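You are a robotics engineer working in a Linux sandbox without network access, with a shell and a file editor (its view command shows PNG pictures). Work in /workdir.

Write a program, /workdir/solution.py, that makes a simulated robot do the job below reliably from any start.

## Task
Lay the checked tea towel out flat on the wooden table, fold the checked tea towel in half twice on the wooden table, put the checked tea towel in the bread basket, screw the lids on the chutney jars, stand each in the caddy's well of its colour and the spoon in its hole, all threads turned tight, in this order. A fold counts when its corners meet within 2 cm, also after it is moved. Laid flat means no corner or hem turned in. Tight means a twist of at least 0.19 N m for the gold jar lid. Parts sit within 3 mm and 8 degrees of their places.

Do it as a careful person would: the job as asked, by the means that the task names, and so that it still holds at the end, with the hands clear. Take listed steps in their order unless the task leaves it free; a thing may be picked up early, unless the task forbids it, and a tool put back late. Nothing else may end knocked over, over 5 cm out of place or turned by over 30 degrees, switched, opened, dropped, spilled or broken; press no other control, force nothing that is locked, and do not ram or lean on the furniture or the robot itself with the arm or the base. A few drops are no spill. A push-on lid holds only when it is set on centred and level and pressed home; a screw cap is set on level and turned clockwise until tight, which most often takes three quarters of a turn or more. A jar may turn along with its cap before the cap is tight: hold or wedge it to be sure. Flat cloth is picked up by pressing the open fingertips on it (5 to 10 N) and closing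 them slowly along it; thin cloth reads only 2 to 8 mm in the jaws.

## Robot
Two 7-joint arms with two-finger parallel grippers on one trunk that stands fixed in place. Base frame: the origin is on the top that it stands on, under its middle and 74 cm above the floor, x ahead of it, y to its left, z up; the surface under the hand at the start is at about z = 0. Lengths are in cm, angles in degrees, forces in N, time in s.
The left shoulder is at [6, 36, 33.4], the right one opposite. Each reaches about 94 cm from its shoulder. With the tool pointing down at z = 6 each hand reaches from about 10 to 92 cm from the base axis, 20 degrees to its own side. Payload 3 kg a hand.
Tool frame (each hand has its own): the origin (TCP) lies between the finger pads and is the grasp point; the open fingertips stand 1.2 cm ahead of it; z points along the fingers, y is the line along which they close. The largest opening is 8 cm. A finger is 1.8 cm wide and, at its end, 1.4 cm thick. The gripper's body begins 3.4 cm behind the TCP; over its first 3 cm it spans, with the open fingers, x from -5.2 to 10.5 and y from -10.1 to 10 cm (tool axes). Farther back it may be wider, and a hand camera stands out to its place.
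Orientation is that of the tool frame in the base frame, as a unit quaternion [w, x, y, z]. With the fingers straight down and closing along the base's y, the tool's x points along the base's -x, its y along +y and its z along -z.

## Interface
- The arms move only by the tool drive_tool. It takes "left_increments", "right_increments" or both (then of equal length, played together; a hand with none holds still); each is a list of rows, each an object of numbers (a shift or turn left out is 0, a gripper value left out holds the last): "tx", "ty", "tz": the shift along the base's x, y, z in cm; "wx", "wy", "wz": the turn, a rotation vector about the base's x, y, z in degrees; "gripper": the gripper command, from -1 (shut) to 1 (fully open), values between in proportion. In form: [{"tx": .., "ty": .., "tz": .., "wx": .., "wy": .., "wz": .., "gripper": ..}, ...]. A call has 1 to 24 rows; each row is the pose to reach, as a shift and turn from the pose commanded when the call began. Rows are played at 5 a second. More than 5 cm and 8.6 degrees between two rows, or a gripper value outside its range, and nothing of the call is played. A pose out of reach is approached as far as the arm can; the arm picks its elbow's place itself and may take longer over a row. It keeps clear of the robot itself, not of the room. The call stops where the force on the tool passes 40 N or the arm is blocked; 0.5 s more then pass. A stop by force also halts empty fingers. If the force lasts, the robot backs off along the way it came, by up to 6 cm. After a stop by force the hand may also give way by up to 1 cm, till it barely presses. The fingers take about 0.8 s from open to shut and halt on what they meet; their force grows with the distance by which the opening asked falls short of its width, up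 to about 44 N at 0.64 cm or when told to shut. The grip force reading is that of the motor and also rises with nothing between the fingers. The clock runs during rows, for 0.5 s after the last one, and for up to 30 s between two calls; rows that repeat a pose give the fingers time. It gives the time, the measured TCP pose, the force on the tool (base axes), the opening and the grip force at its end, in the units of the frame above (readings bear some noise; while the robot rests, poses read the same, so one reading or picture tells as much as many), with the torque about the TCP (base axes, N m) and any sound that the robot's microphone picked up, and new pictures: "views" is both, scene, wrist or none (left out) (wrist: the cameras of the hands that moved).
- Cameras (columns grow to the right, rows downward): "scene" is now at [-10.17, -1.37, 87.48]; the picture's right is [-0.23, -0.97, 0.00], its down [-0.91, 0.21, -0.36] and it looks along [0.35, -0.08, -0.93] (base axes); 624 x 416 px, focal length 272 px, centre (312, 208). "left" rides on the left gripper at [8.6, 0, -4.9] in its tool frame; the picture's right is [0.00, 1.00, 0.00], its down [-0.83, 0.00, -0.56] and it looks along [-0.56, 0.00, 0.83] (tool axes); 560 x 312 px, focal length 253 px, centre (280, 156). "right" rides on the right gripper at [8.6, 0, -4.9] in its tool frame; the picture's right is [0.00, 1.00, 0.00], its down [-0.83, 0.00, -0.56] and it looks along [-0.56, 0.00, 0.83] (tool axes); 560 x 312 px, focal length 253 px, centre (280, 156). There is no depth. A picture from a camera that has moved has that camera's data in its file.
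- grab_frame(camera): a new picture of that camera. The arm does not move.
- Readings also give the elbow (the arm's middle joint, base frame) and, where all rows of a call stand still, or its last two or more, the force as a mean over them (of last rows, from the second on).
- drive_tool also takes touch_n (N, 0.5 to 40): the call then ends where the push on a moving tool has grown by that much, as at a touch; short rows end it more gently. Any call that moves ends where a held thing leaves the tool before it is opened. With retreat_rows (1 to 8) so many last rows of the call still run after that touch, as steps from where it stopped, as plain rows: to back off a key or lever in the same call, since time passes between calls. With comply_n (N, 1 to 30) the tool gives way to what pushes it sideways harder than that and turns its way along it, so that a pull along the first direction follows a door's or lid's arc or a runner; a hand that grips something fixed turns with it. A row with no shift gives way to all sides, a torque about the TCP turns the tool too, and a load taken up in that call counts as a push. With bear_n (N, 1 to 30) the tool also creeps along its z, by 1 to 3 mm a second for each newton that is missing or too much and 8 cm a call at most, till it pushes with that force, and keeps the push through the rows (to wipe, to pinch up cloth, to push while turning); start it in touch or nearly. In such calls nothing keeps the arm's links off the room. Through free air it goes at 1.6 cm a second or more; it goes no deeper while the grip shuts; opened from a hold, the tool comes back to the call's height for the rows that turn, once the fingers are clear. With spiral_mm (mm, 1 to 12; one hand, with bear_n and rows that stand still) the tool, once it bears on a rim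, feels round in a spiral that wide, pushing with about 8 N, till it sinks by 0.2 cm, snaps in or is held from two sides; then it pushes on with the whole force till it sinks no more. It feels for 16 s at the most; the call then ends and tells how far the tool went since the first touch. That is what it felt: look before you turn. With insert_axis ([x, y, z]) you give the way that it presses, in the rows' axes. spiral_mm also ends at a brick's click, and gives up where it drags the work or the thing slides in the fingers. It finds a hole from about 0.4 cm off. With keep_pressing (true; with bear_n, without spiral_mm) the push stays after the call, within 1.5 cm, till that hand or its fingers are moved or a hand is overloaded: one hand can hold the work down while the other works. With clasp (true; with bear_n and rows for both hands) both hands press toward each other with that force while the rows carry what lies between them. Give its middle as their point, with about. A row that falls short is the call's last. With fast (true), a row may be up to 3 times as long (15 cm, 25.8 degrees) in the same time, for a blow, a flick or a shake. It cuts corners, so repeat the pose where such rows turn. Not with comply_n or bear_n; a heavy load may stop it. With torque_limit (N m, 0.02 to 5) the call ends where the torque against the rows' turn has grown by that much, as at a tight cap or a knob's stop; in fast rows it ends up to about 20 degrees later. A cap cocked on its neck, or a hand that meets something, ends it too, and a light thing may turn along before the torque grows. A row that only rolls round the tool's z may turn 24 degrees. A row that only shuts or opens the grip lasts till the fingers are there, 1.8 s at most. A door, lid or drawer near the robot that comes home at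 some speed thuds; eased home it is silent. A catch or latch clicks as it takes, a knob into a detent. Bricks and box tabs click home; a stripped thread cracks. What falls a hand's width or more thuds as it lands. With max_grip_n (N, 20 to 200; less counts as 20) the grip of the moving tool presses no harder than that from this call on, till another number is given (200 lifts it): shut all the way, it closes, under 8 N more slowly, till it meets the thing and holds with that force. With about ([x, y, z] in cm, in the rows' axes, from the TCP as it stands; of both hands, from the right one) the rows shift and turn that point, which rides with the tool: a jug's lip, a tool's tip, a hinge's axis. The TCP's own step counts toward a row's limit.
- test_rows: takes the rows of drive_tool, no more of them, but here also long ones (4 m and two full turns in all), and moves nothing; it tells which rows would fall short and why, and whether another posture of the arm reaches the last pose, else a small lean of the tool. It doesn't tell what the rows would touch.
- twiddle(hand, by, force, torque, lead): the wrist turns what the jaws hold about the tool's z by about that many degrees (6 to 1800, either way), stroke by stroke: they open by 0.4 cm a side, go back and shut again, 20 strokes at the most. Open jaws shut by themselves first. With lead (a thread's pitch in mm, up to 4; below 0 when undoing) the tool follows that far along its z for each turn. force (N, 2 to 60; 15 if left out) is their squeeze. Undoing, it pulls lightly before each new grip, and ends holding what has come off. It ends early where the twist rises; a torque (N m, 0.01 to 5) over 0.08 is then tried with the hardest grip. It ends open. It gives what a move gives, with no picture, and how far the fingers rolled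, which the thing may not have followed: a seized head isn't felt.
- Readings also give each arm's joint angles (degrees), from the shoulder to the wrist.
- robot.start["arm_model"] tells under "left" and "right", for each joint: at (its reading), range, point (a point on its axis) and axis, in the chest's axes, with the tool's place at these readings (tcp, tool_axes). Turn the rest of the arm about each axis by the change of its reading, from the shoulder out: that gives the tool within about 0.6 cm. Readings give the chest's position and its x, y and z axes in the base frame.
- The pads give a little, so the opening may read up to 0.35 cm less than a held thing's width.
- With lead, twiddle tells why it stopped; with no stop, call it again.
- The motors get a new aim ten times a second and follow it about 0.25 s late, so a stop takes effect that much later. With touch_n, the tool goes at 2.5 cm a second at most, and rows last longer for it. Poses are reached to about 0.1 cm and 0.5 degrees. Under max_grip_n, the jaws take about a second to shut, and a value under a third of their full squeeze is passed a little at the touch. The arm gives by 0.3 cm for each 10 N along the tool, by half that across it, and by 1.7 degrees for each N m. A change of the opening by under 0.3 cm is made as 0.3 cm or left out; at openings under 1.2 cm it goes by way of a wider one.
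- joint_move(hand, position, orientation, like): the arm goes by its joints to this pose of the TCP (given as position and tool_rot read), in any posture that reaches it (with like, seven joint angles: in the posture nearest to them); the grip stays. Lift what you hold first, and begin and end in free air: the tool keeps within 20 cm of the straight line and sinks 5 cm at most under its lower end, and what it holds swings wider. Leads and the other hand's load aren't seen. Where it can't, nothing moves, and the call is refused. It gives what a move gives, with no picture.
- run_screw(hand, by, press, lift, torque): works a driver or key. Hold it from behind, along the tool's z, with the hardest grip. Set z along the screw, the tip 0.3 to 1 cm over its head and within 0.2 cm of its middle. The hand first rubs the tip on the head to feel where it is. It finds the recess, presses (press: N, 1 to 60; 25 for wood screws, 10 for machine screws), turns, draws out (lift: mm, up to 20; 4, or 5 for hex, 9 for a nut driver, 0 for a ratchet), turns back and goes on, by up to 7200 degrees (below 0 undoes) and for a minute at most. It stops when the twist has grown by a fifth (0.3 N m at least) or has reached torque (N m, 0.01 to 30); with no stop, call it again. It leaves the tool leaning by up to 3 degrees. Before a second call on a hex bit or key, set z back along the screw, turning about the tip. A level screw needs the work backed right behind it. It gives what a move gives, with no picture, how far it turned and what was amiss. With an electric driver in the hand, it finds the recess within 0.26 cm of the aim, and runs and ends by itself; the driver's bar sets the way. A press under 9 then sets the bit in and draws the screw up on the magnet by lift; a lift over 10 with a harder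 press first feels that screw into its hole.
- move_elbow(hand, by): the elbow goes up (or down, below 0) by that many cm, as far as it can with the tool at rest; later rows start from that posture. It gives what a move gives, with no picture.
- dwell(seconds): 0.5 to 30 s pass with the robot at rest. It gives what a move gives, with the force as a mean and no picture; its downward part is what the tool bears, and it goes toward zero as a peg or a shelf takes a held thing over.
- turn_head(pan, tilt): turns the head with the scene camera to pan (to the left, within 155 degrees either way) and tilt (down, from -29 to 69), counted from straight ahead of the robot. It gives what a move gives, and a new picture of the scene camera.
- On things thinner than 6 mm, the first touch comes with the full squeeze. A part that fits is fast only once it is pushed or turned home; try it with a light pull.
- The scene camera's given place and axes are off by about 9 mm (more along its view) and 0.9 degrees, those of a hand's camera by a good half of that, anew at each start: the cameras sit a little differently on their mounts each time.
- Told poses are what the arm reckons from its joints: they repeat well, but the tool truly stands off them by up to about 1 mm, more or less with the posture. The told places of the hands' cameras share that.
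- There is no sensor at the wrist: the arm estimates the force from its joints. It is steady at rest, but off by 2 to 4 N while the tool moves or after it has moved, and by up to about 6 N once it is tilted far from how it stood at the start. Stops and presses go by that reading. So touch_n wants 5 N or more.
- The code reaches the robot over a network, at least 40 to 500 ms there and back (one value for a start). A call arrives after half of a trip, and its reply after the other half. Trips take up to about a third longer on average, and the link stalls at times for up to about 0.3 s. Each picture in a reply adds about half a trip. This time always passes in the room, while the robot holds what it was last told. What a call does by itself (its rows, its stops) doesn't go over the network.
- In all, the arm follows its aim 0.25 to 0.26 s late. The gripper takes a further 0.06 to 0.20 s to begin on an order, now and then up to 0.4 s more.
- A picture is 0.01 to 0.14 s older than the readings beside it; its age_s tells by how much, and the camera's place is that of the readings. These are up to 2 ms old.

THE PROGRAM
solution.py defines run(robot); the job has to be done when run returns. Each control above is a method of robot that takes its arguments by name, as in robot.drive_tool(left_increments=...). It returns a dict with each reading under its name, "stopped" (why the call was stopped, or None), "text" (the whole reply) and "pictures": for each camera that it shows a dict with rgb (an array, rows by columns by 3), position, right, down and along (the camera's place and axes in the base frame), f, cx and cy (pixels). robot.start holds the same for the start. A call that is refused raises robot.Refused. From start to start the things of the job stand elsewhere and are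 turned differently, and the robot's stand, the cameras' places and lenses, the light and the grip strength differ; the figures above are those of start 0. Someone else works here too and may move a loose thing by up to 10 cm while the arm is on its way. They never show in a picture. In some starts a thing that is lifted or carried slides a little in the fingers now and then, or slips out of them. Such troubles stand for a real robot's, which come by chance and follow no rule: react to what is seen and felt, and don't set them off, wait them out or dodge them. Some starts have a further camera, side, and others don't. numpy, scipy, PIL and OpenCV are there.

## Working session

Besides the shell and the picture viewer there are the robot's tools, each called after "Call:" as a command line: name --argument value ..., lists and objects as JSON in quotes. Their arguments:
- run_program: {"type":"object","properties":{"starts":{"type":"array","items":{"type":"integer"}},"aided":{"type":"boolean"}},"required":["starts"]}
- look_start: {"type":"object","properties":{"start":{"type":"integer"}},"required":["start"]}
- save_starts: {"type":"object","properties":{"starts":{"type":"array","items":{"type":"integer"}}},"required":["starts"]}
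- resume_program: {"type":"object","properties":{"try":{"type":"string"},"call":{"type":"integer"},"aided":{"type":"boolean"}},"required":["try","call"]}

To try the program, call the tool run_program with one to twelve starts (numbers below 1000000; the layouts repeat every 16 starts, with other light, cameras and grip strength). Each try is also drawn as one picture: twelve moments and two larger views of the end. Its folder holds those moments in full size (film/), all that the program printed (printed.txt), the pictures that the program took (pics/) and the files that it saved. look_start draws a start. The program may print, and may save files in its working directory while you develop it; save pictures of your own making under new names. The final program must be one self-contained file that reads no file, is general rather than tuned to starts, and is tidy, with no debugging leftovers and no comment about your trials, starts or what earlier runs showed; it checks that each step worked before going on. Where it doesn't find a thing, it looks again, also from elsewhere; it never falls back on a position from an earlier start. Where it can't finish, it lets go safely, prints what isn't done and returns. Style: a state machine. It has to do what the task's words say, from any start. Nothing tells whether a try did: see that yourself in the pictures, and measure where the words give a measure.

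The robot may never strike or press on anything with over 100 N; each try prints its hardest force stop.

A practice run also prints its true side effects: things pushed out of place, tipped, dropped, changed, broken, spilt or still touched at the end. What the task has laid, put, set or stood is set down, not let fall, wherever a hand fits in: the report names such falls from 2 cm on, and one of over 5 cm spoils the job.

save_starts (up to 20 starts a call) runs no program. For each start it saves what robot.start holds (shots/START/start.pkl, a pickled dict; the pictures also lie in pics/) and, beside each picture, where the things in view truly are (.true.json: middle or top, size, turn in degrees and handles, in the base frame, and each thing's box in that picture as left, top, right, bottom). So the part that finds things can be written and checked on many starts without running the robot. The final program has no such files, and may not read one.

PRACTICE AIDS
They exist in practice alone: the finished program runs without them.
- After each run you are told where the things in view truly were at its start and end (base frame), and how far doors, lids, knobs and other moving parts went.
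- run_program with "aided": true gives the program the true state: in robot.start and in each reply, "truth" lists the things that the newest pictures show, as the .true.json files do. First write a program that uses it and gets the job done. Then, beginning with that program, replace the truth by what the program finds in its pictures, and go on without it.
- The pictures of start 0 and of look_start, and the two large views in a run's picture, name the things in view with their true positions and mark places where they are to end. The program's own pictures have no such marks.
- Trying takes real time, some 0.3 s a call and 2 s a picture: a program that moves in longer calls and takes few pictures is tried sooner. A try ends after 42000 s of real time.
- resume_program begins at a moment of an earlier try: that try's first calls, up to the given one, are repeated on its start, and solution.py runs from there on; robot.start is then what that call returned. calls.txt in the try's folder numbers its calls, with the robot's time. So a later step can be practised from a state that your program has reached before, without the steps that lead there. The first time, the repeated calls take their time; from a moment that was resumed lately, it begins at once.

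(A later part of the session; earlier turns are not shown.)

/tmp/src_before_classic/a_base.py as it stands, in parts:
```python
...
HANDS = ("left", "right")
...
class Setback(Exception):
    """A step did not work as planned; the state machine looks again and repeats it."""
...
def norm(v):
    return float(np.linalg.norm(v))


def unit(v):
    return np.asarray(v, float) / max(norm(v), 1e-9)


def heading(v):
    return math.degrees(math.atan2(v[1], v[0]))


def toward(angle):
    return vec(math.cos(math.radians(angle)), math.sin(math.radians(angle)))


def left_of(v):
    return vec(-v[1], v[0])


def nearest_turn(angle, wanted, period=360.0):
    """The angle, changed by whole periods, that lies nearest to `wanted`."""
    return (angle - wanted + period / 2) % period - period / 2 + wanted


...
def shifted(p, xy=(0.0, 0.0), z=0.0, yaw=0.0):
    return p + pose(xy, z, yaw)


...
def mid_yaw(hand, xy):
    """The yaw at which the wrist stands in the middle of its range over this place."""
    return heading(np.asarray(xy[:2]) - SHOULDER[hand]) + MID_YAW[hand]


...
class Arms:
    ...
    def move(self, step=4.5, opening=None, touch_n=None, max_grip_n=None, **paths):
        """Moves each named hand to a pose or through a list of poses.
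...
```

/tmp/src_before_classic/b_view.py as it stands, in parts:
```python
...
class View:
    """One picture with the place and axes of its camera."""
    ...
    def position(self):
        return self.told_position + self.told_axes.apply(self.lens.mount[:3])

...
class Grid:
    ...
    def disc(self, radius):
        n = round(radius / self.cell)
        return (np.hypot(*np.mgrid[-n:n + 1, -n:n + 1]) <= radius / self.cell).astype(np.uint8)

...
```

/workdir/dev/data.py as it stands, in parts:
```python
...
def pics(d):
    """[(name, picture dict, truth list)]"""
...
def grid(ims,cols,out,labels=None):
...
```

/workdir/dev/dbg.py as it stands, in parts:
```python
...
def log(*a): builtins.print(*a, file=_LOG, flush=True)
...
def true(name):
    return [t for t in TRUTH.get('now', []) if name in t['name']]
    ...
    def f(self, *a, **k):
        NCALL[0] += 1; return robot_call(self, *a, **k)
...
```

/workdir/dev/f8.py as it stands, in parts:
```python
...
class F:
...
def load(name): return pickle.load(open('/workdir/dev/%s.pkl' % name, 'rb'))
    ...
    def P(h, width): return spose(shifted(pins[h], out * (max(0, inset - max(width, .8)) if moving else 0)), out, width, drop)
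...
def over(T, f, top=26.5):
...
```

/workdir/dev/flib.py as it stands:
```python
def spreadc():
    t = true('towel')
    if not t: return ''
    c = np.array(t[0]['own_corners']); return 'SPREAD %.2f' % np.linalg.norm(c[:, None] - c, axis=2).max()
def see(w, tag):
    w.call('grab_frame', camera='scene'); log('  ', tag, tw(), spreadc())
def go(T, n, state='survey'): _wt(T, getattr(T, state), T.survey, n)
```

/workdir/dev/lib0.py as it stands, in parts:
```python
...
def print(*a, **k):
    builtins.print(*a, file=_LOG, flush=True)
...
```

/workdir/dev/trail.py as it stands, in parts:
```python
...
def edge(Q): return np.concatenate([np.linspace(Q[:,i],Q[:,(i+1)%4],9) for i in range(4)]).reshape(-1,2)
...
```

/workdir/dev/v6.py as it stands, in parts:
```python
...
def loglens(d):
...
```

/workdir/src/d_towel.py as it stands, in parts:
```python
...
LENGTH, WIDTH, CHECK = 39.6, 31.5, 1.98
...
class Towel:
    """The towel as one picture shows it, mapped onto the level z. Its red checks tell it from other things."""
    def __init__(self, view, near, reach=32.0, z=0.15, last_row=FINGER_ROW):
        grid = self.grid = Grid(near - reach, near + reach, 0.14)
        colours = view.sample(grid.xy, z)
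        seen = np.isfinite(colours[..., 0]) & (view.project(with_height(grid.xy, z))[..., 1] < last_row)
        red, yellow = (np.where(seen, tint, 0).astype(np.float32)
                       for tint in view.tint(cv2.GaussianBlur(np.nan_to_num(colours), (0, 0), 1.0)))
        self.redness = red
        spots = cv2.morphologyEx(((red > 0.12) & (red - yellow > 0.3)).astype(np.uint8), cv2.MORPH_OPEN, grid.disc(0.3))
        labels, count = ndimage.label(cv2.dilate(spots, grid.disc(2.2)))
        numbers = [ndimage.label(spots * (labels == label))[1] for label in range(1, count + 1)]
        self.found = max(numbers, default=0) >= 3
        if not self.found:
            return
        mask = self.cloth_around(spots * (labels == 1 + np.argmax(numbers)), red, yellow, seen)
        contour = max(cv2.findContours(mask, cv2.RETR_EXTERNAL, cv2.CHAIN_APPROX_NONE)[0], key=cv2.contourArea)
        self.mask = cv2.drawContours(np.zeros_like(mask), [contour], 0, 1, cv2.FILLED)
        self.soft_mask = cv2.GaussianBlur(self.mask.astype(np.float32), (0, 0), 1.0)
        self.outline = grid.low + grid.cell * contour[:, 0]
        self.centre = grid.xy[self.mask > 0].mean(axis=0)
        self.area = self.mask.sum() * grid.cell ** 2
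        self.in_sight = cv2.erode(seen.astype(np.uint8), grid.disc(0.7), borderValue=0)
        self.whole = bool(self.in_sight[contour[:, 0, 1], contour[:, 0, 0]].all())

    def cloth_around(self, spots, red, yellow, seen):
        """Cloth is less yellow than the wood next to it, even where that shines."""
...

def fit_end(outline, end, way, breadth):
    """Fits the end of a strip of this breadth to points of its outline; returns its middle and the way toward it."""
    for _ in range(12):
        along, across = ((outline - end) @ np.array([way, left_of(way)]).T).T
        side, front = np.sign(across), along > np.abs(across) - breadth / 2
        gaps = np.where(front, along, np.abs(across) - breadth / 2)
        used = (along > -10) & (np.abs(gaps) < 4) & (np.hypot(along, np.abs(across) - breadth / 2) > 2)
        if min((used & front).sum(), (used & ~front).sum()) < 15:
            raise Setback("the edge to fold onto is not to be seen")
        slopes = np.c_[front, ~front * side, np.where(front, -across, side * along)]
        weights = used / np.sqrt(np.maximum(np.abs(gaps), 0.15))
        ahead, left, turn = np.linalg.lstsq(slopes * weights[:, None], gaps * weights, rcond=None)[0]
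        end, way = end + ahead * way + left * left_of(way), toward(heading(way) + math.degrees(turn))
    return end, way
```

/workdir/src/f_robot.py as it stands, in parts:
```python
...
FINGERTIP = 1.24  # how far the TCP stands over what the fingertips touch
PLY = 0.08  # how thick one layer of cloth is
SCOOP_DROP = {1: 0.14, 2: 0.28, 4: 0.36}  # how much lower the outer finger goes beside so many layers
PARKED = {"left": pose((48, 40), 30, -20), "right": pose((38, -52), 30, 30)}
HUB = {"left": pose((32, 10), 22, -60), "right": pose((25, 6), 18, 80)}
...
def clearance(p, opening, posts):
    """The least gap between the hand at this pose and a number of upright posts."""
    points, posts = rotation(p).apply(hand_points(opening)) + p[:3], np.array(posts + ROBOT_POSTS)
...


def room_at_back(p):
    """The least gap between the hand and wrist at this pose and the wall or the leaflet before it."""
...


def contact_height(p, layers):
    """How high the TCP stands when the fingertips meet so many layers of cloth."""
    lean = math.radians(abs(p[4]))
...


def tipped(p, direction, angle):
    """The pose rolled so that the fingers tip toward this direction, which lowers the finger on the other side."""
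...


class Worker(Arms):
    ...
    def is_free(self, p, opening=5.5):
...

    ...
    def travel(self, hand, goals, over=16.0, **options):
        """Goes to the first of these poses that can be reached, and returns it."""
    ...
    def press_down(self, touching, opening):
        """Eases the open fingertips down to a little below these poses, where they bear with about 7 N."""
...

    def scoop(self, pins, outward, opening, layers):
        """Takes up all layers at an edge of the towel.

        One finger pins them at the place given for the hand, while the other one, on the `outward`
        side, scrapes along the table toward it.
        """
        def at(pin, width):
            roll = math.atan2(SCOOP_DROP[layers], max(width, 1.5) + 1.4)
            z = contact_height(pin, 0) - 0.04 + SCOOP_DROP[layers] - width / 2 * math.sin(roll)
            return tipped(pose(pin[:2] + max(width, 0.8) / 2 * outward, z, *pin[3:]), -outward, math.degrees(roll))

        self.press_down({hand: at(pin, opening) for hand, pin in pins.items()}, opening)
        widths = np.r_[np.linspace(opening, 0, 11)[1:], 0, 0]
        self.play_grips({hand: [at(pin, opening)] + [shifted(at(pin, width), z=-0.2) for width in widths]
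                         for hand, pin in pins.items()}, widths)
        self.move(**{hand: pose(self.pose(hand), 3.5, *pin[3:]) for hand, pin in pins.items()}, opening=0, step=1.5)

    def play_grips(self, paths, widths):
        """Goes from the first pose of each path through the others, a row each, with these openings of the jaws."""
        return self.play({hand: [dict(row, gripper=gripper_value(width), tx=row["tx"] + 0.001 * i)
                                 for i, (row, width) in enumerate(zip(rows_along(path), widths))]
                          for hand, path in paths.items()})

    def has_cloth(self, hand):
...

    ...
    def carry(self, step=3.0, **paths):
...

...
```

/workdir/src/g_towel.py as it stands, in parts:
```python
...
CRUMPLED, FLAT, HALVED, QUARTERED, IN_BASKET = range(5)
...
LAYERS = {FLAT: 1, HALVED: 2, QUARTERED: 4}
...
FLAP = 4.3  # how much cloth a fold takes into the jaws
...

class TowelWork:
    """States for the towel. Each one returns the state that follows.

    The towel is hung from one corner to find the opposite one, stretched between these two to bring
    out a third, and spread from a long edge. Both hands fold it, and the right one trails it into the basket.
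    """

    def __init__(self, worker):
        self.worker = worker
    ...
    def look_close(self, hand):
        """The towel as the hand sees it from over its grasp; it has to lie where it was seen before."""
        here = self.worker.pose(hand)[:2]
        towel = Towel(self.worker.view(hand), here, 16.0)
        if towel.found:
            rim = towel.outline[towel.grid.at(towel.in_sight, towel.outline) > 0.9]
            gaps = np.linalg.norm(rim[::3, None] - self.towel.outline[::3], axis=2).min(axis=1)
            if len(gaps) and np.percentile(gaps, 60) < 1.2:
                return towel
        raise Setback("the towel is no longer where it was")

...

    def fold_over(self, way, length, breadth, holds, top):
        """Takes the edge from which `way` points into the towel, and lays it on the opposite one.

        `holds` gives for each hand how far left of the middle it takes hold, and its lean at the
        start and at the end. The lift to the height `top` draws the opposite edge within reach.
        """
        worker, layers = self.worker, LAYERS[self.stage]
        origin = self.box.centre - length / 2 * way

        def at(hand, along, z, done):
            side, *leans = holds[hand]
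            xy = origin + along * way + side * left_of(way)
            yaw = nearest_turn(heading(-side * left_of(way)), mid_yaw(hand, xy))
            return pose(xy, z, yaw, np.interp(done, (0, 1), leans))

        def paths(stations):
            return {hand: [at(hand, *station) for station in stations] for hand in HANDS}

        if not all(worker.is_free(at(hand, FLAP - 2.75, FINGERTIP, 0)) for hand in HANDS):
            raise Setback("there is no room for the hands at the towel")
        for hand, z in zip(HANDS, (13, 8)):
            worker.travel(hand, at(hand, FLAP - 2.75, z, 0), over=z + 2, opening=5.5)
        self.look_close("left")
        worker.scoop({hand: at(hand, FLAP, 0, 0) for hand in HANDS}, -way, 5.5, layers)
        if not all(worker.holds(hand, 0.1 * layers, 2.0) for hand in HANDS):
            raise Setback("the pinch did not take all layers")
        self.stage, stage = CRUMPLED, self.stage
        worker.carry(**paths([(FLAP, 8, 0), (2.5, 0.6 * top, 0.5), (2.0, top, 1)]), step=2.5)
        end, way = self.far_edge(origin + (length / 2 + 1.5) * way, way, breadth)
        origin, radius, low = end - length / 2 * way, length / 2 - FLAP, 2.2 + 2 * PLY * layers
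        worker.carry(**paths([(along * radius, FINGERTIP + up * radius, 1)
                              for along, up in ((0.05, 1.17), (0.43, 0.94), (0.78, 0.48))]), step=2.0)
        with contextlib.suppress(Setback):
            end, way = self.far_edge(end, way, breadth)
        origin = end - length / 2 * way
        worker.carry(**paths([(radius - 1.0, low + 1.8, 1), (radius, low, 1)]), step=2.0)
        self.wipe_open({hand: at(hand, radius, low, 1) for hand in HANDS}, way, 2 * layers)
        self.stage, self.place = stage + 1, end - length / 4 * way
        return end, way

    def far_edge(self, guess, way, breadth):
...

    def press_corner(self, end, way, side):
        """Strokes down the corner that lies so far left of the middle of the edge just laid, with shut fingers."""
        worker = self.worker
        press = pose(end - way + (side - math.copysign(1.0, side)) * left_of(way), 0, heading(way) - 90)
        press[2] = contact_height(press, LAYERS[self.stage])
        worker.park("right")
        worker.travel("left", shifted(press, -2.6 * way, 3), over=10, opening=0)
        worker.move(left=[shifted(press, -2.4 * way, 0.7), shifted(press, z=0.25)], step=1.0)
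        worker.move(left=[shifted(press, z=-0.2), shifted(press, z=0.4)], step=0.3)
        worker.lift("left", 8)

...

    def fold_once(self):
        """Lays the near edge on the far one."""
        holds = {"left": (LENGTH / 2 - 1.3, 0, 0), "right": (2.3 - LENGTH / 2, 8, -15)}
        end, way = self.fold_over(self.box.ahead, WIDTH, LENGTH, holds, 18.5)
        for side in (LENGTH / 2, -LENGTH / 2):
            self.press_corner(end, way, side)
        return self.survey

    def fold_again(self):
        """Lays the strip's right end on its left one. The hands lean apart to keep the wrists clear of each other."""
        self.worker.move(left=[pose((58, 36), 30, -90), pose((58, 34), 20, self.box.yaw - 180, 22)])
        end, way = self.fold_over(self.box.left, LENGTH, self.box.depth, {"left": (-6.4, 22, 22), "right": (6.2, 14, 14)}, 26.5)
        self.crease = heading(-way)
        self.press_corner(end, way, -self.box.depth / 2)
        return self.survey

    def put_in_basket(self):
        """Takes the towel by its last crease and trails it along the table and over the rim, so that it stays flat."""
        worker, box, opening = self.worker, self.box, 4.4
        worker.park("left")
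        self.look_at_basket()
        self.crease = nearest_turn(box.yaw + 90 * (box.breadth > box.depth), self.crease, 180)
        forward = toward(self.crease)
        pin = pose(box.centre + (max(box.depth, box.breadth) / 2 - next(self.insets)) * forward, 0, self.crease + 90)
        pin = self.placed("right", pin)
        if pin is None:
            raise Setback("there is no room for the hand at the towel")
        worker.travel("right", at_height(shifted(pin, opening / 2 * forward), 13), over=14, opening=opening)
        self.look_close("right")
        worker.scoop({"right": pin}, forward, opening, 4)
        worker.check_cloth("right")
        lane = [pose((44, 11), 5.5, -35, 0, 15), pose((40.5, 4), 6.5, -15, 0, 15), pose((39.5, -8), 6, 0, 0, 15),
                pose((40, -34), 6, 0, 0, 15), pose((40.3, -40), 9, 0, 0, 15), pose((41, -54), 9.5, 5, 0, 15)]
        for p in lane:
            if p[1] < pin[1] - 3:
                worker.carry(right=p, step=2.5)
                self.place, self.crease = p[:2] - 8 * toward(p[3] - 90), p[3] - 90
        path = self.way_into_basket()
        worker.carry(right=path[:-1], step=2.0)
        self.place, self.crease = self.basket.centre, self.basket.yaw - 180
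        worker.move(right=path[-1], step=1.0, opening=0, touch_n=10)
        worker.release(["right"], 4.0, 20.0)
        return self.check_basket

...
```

View /tmp/m.png

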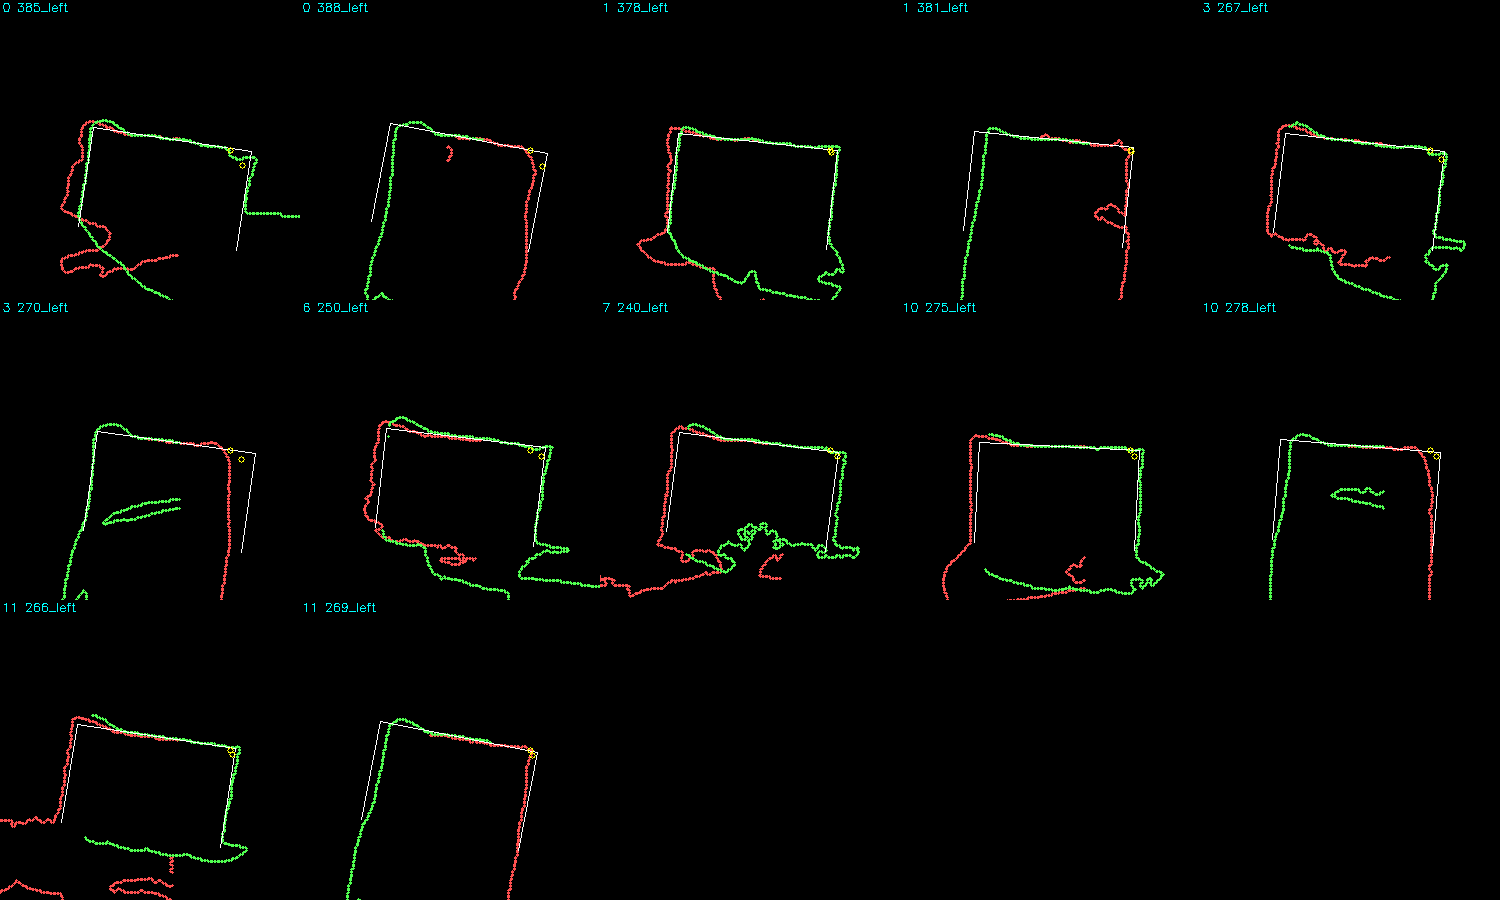

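```bash
cd /workdir && cp -r src old/src_114 && python3 - <<'E'
import re
p='src/d_towel.py'; s=open(p).read()
s=s[:s.index('def fit_end')]+'''def fit_end(outline, end, way, breadth):
    """Fits the end of a strip about this broad to points of its outline; returns its middle and the way toward it."""
    expected = breadth
    for _ in range(12):
        along, across = ((outline - end) @ np.array([way, left_of(way)]).T).T
        beside, side = np.abs(across) - breadth / 2, np.sign(across)
        front = along > beside
        gaps = np.where(front, along, beside)
        used = (along > -9) & (np.abs(gaps) < 4) & (np.hypot(along, beside) > 2)
        if min((used & front).sum(), (used & ~front).sum()) < 15:
            raise Setback("the edge to fold onto is not to be seen")
        slopes = np.c_[front, ~front * side, ~front / 2, np.where(front, -across, side * along)]
        weights = used / np.sqrt(np.maximum(np.abs(gaps), 0.15))
        ahead, left, wider, turn = np.linalg.lstsq(np.r_[slopes * weights[:, None], [(0, 0, 2, 0)]],
                                                   np.r_[gaps * weights, 2 * (expected - breadth)], rcond=None)[0]
        end, way, breadth = end + ahead * way + left * left_of(way), toward(heading(way) + math.degrees(turn)), breadth + wider
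    return end, way
'''
s=s.replace('''        self.in_sight = cv2.erode(seen.astype(np.uint8), grid.disc(0.7), borderValue=0)
        self.whole = bool(self.in_sight[contour[:, 0, 1], contour[:, 0, 0]].all())
''','''        self.in_sight = cv2.erode(seen.astype(np.uint8), grid.disc(0.7), borderValue=0)
        self.rim = self.outline[self.in_sight[contour[:, 0, 1], contour[:, 0, 0]] > 0]
        self.whole = len(self.rim) == len(self.outline)
''')
open(p,'w').write(s)

p='src/f_robot.py'; s=open(p).read()
s=s.replace('''PLY = 0.08  # how thick one layer of cloth is
SCOOP_DROP = {1: 0.14, 2: 0.28, 4: 0.36}  # how much lower the outer finger goes beside so many layers
''','''PLY = 0.1  # how thick one layer of cloth is
SCOOP = {1: (0.13, 0.2), 2: (0.21, 0.5), 4: (0.36, 0.2)}  # for so many layers: the step between the fingers, the extra press
''')
a=s.index('    def scoop('); b=s.index('    def play_grips')
s=s[:a]+'''    def scoop(self, pins, outward, opening, layers):
        """Takes up all layers at an edge of the towel.

        One finger pins them at the place given for the hand, while the other one, on the `outward`
        side, scrapes along the table toward it.
        """
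        step, press = SCOOP[layers]

        def at(pin, width):
            roll = math.atan2(step, max(width, 1.5) + 1.4)
            z = contact_height(pin, 0) - 0.04 + step - width / 2 * math.sin(roll)
            return tipped(pose(pin[:2] + max(width, 0.8) / 2 * outward, z, *pin[3:]), -outward, math.degrees(roll))

        widths = np.r_[opening, np.linspace(opening, 0, 11), 0, 0]
        for share in (1.0, 0.5, 0.0):
            self.press_down({hand: at(pin, opening) for hand, pin in pins.items()}, opening)
            if self.play_grips({hand: [at(pin, opening)] + [shifted(at(pin, width), z=-share * press) for width in widths]
                                for hand, pin in pins.items()}, widths):
                break
        self.move(**{hand: pose(self.pose(hand), 3.5, *pin[3:]) for hand, pin in pins.items()}, opening=0, step=1.5)

'''+s[b:]
open(p,'w').write(s)

p='src/g_towel.py'; s=open(p).read()
s=s.replace('''class TowelWork:''','''class Fold:
    """Places the hands for a fold. Distances count from `origin` along `way`, toward the edge that stays.

    `holds` gives for each hand how far left of the middle it holds, its lean at the start and
    once the cloth is up, and a factor on its heights that evens out how the two sides bend.
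    """

    def __init__(self, origin, way, holds):
        self.origin, self.way, self.holds = origin, way, holds

    def point(self, along, left=0.0):
        return self.origin + np.multiply.outer(along, self.way) + np.multiply.outer(left, left_of(self.way))

    def pose(self, hand, along, z, raised=1.0):
        side, *leans, factor = self.holds[hand]
        xy = self.point(along, side)
        yaw = nearest_turn(heading(-side * left_of(self.way)), mid_yaw(hand, xy))
        return pose(xy, factor * z, yaw, np.interp(raised, (0, 1), leans))

    def paths(self, stations):
        return {hand: [self.pose(hand, *station) for station in stations] for hand in HANDS}


class TowelWork:''')
s=s.replace('''            rim = towel.outline[towel.grid.at(towel.in_sight, towel.outline) > 0.9]
            gaps = np.linalg.norm(rim[::3, None]''','''            gaps = np.linalg.norm(towel.rim[::3, None]''')
a=s.index('    def fold_over('); b=s.index('    def press_corner')
s=s[:a]+'''    def fold_over(self, way, length, breadth, holds, top):
        """Takes the edge from which `way` points into the towel, and lays it on the opposite one.

        The lift to the height `top` draws that one within reach. Returns the fold, counted from where the edges meet.
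        """
        worker, stage = self.worker, self.stage
        fold, radius = Fold(self.box.centre - length / 2 * way, way, holds), length / 2 - FLAP
        self.take_edge(fold)
        self.stage, far = CRUMPLED, length - top + 7.1
        worker.carry(**fold.paths([(FLAP, 8, 0), (2.5, 0.6 * top, 0.5), (2.0, top)]), step=2.5)
        worker.carry(**fold.paths([(far - length / 2 + 0.6, FINGERTIP + 1.17 * radius)]), step=2.0)
        fold = Fold(*self.far_edge(fold.point(far), way, breadth), holds)
        arc = [(along * radius - length / 2, FINGERTIP + up * radius) for along, up in ((0.15, 1.12), (0.43, 0.94), (0.78, 0.48))]
        worker.carry(**fold.paths(arc + [(-FLAP - 0.9, 4.4), (-FLAP - 0.2, 3.1)]), step=2.0)
        self.wipe_open(fold, 2 * LAYERS[stage])
        self.stage, self.place = stage + 1, fold.point(-length / 4)
        return fold

    def take_edge(self, fold):
        """Scoops up all layers next to both ends of the edge that is to be folded over."""
        worker, missing = self.worker, HANDS
        if not all(worker.is_free(fold.pose(hand, FLAP - 2.75, FINGERTIP, 0)) for hand in HANDS):
            raise Setback("there is no room for the hands at the towel")
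        for hand, z in zip(HANDS, (13, 8)):
            worker.travel(hand, fold.pose(hand, FLAP - 2.75, z, 0), over=z + 2, opening=5.5)
        self.look_close("left")
        for _ in range(3):
            worker.scoop({hand: fold.pose(hand, FLAP, 0, 0) for hand in missing}, -fold.way, 5.5, LAYERS[self.stage])
            missing = [hand for hand in missing if not worker.has_cloth(hand) or self.left_lying(hand, fold)]
            if not missing:
                return
        raise Setback("the pinch did not take all layers")

    def left_lying(self, hand, fold):
        """Tells whether cloth still lies on the table where this hand has scooped it up."""
        spots = fold.point(*np.meshgrid(np.linspace(0.9, 2.3, 6), fold.holds[hand][0] + np.linspace(-0.8, 0.8, 6)))
        towel = Towel(self.worker.view(hand), fold.point(FLAP, fold.holds[hand][0]), 14.0)
        return towel.found and towel.grid.at(towel.mask, spots).mean() > 0.5

    def far_edge(self, guess, way, breadth):
        """The middle of the edge that trails on the table, and the way toward it; each camera gives its own half."""
        points = [np.empty((0, 2))]
        for hand in HANDS:
            view = self.worker.view(hand)
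            towel = Towel(view, guess, breadth / 2 + 12, z=0.25, last_row=np.inf)
            if towel.found:
                points.append(towel.rim[(towel.rim - guess) @ left_of(way) * ((view.position[:2] - guess) @ left_of(way)) > 0])
        return fit_end(np.concatenate(points), guess, way, breadth)

    def wipe_open(self, fold, layers):
        """Lets go of a folded-over edge. The trailing finger catches its turned-back hem, lifts it over and presses it."""
        steps = [(-0.9, 1.3), (-1.5, 1.3), (-2.0, 1.2), (-2.2, 1.0), (-2.2, 0.5), (-2.2, 0.25), (-1.4, 0.2), (-0.6, 0.2),
                 (0.2, 0.2), (0.9, 0.25), (1.6, 0.45), (2.3, 0.85), (3.0, 1.15), (3.7, 1.1), (4.2, 0.7)]
        steps += [(FLAP, up) for up in (0.25, 0.0, -0.2, -0.28, 1.0, 3.0)]
        widths = [float(np.clip(6.3 - along, 2.7, min(8.0, 2.0 * i))) for i, (along, _) in enumerate(steps, 1)]

        def at(hand, along, up, width, roll):
            p, slope = fold.pose(hand, along - FLAP + width / 2, 0), math.sin(math.radians(roll))
            z = contact_height(p, layers) + up + (width / 2 + 1.4) * slope
            return tipped(shifted(p, -FINGERTIP * slope * fold.way, z), fold.way, roll)

        self.worker.play_grips({hand: [self.worker.pose(hand)] + [at(hand, *step, width, min(i, 4.0)) for i, (step, width)
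                                                                  in enumerate(zip(steps, widths), 1)] for hand in HANDS}, widths)
        self.worker.move(**{hand: shifted(self.worker.pose(hand), -3 * fold.way, 8) for hand in HANDS})

'''+s[b:]
a=s.index('    def press_corner('); b=s.index('        press[2] = contact')
s=s[:a]+'''    def press_corner(self, fold, side):
        """Strokes down the corner that lies so far left of the middle of the edge just laid, with shut fingers."""
        worker, way = self.worker, fold.way
        press = pose(fold.point(-1.0, side - math.copysign(1.0, side)), 0, heading(way) - 90)
'''+s[b:]
a=s.index('    def fold_once('); b=s.index('    def put_in_basket')
s=s[:a]+'''    def fold_once(self):
        """Lays the near edge on the far one."""
        holds = {"left": (LENGTH / 2 - 1.3, 0, 0, 0.975), "right": (2.3 - LENGTH / 2, -15, -15, 1.0)}
        self.press_corner(self.fold_over(self.box.ahead, WIDTH, LENGTH, holds, 18.5), -LENGTH / 2)
        return self.survey

    def fold_again(self):
        """Lays the strip's right end on its left one. The hands lean apart to keep the wrists clear of each other."""
        self.worker.move(left=[pose((58, 36), 30, -90), pose((58, 34), 20, self.box.yaw - 180, 22)])
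        holds = {"left": (-6.4, 22, 18, 1.0), "right": (6.2, 14, 18, 1.035)}
        self.crease = heading(-self.fold_over(self.box.left, LENGTH, WIDTH / 2 - 0.3, holds, 26.5).way)
        return self.survey

'''+s[b:]
open(p,'w').write(s)
E
cat > /tmp/t.py <<'E'
exec(open('/workdir/dev/v6.py').read().split("if __name__=='__main__':\n  ims")[0])
import pickle,json
# room for the right hand at fold 1 in all layouts
for s in range(16):
    T=json.load(open(glob.glob('/workdir/shots/%d/pics/*scene*.true.json'%s)[0]))
    T=T if isinstance(T,list) else T.get('things',T)
    J=[t['centre'][:2] if 'centre' in t else t['middle'][:2] for t in T if 'chutney jar' in t['name']]
    posts=[(*xy,*size) for xy in J for size in ((5.0,2.7),(2.7,5.7))]
    print(s,[round(clearance(pose((43.0+1.55,12.3),1.24,90,l),5.5,posts),1) for l in(-15,-8,0,8)],round(clearance(pose((47.0,14.5),1.24,0,14),5.5,posts),1),end=' | ')
print([round(room_at_back(pose((44.4+4.3,11.4),z,90,-15)),1) for z in (1.2,8,18)], round(room_at_back(pose((66,11.4),1.5,90,-15)),1))
class W: pass
for s in (0,1,3,6,7,10,11):
    d='114_start%d'%s; P=pics('runs/'+d); L=loglens(d); k=[i for i,p in enumerate(P) if 'scene' in p[0]][-1]
    line=[l for l in open('runs/%s/log.txt'%d) if 'scoop l' in l][-1]; import re
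    a,b=[np.array(x.split(),float) for x in re.findall(r'\[(.*?)\]',line)]
    way=left_of(unit(a-b)); f=Fold(a-6.4*unit(a-b)-FLAP*way,way,{"left": (-6.4, 22, 18, 1.0), "right": (6.2, 14, 18, 1.035)}); o=[]
    for h,p in zip(HANDS,P[k-8:k-6]):
        spots = f.point(*np.meshgrid(np.linspace(0.9, 2.3, 6), f.holds[h][0] + np.linspace(-0.8, 0.8, 6)))
        t=Towel(View(p[1],L[h]),f.point(FLAP,f.holds[h][0]),14.0); o.append(t.found and round(float(t.grid.at(t.mask,spots).mean()),2))
    print(s,o)
E
python3 /tmp/t.py
```

```text
0 [1.0, 1.5, 1.9, 2.4] 0.5 | 1 [1.0, 1.3, 1.6, 1.9] 0.5 | 2 [1.0, 1.5, 1.9, 2.4] 0.9 | 3 [1.0, 1.2, 1.5, 1.8] 0.5 | 4 [0.9, 1.0, 1.2, 1.4] 0.5 | 5 [0.8, 0.9, 1.1, 1.4] 0.5 | 6 [1.0, 1.4, 1.7, 2.1] 0.5 | 7 [1.0, 1.5, 1.9, 2.4] 0.7 | 8 [1.2, 1.5, 1.9, 2.4] 1.6 | 9 [0.8, 0.9, 1.1, 1.4] 0.5 | 10 [0.4, 0.4, 0.6, 0.8] 0.5 | 11 [0.8, 1.0, 1.2, 1.6] 0.5 | 12 [0.8, 0.9, 1.1, 1.4] 0.5 | 13 [3.3, 3.6, 4.0, 4.5] 3.5 | 14 [1.0, 1.5, 1.9, 2.4] 1.0 | 15 [0.8, 0.9, 1.1, 1.4] 0.5 | [2.7, 5.4, 6.2] -0.9
0 [False, False]
1 [0.0, 0.0]
3 [False, False]
6 [1.0, 0.0]
7 [0.51, False]
10 [False, False]
11 [0.0, False]
```

```bash
cd /workdir && ls && wc -l src/*.py dev/full.py dev/clib.py dev/flib.py && cat dev/build.sh && cat dev/full.py
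```

```text
__pycache__
dev
old
pics
runs
shots
solution.py
src
start0
summ.py
   191 src/a_base.py
    97 src/b_view.py
   202 src/c_parts.py
   176 src/d_towel.py
    36 src/e_basket.py
   170 src/f_robot.py
   519 src/g_towel.py
   396 src/h_jars.py
    38 src/z_main.py
    57 dev/full.py
    58 dev/clib.py
     7 dev/flib.py
  1947 total
#!/bin/bash
cd /workdir; cat src/[a-y]_*.py dev/dbg.py "$@" > solution.py; python3 -m py_compile solution.py && (python3 -m pyflakes solution.py 2>/dev/null | head)
_run, _wt = run, work_through
def hook(cls, name, after=None):
    f = getattr(cls, name)
    def g(self, *a, **k):
        if name == 'survey' and time.time() - _T0 > LIMIT[0] * 60 and self.stage == CRUMPLED or time.time() - _T0 > LIMIT[1] * 60: raise SystemExit
        if name == 'take_spoon' and not LIMIT[2]: raise SystemExit
        log(name, getattr(self, 'colour', ''), self.worker.reading['time_s'], 'call', NCALL[0])
        try: r = f(self, *a, **k)
        except Setback as e: log('SETBACK', e); raise
        if after: after(self)
        return r
    g.__name__ = name; setattr(cls, name, g)
def after(cls, name, fn):
    f = getattr(cls, name)
    def g(self, *a, **k):
        r = f(self, *a, **k); fn(self, r, *a); return r
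    g.__name__ = name; setattr(cls, name, g)
def hooks():
    instrument(None, None)
    for n in 'survey hang_from_corner stretch_diagonal spread_from_edge spread_from_side lay_flat smooth bring_back fold_once fold_again recover fetch'.split():
        if hasattr(TowelWork, n): hook(TowelWork, n)
    hook(TowelWork, 'put_in_basket'); hook(TowelWork, 'check_basket', lambda T: log('   BASKET', T.basket.centre, T.basket.yaw, tw(), spreadc()))
    for n in 'take_spoon cap_jar screw_lid reseat_lid stand_jar stand_spoon check_result recover'.split(): hook(JarWork, n)
    after(Worker, 'scoop', lambda w, r, pins, *a: (log('   scoop', *['%s %s w%.2f' % (h[0], pins[h][:2], w.width(h)) for h in pins]), [w.view(h) for h in pins if VIEWS]))
    _wo = TowelWork.wipe_open
    def wo(T, holds, way, layers):
        mid = (holds['left'][:2] + holds['right'][:2]) / 2 + FLAP * way; log('   holds', holds['left'][:2], holds['right'][:2])
        with contextlib.suppress(Setback): T.far_edge(mid, way, LENGTH if layers == 2 else 16)
        _wo(T, holds, way, layers)
    TowelWork.wipe_open = wo
    after(TowelWork, 'far_edge', lambda T, r, g, *a: log('   far_edge', g, '->', r[0], '%.1f' % heading(r[1]), tw()))
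    after(TowelWork, 'wipe_open', lambda T, r, *a: see(T.worker, 'wiped') if TRUTH else 0)
    after(Worker, 'press_down', lambda w, r, t, o: log('   press', *['%s F%.1f dz%.2f r%.2f' % (h[0], w.force(h)[2], w.pose(h)[2] - t[h][2], w.pose(h)[5] - t[h][5]) for h in t]))
    _g = Worker.grip
    def grip(self, h, o, **k):
        _g(self, h, o, **k)
        if o == 0: log('   grip', h, self.width(h))
    Worker.grip = grip
    _fb = find_basket
    def fb(view, near, reach):
        r = _fb(view, near, reach); t = [x for x in true('basket') if 'centre' in x]
        log('   basket', r and (r.centre, r.yaw), t and (t[0]['centre'][:2], t[0]['yaw'] + 90)); return r
    globals()['find_basket'] = fb
VIEWS = True
LIMIT = (38, 60, False)
def work_through(work, state, *a):
    if isinstance(work, TowelWork):
        w = work.worker; log('MOUNTS', [l.mount.tolist() for l in w.lenses.values()]); log('WOOD', [l.wood.tolist() for l in w.lenses.values()]); log('POSTS', np.array(w.posts).tolist())
    return _wt(work, state, *a)
def run(robot):
    hooks()
    import traceback, sys; sys.stdout = _LOG
    try: _run(robot)
    except SystemExit: pass
    except Exception: log(traceback.format_exc()); builtins.print('CRASH', file=sys.__stdout__)
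    finally:
        log('end call', NCALL[0], round(time.time() - _T0)); pickle.dump(TRUTH.get('all'), open('truth.pkl', 'wb'))
```

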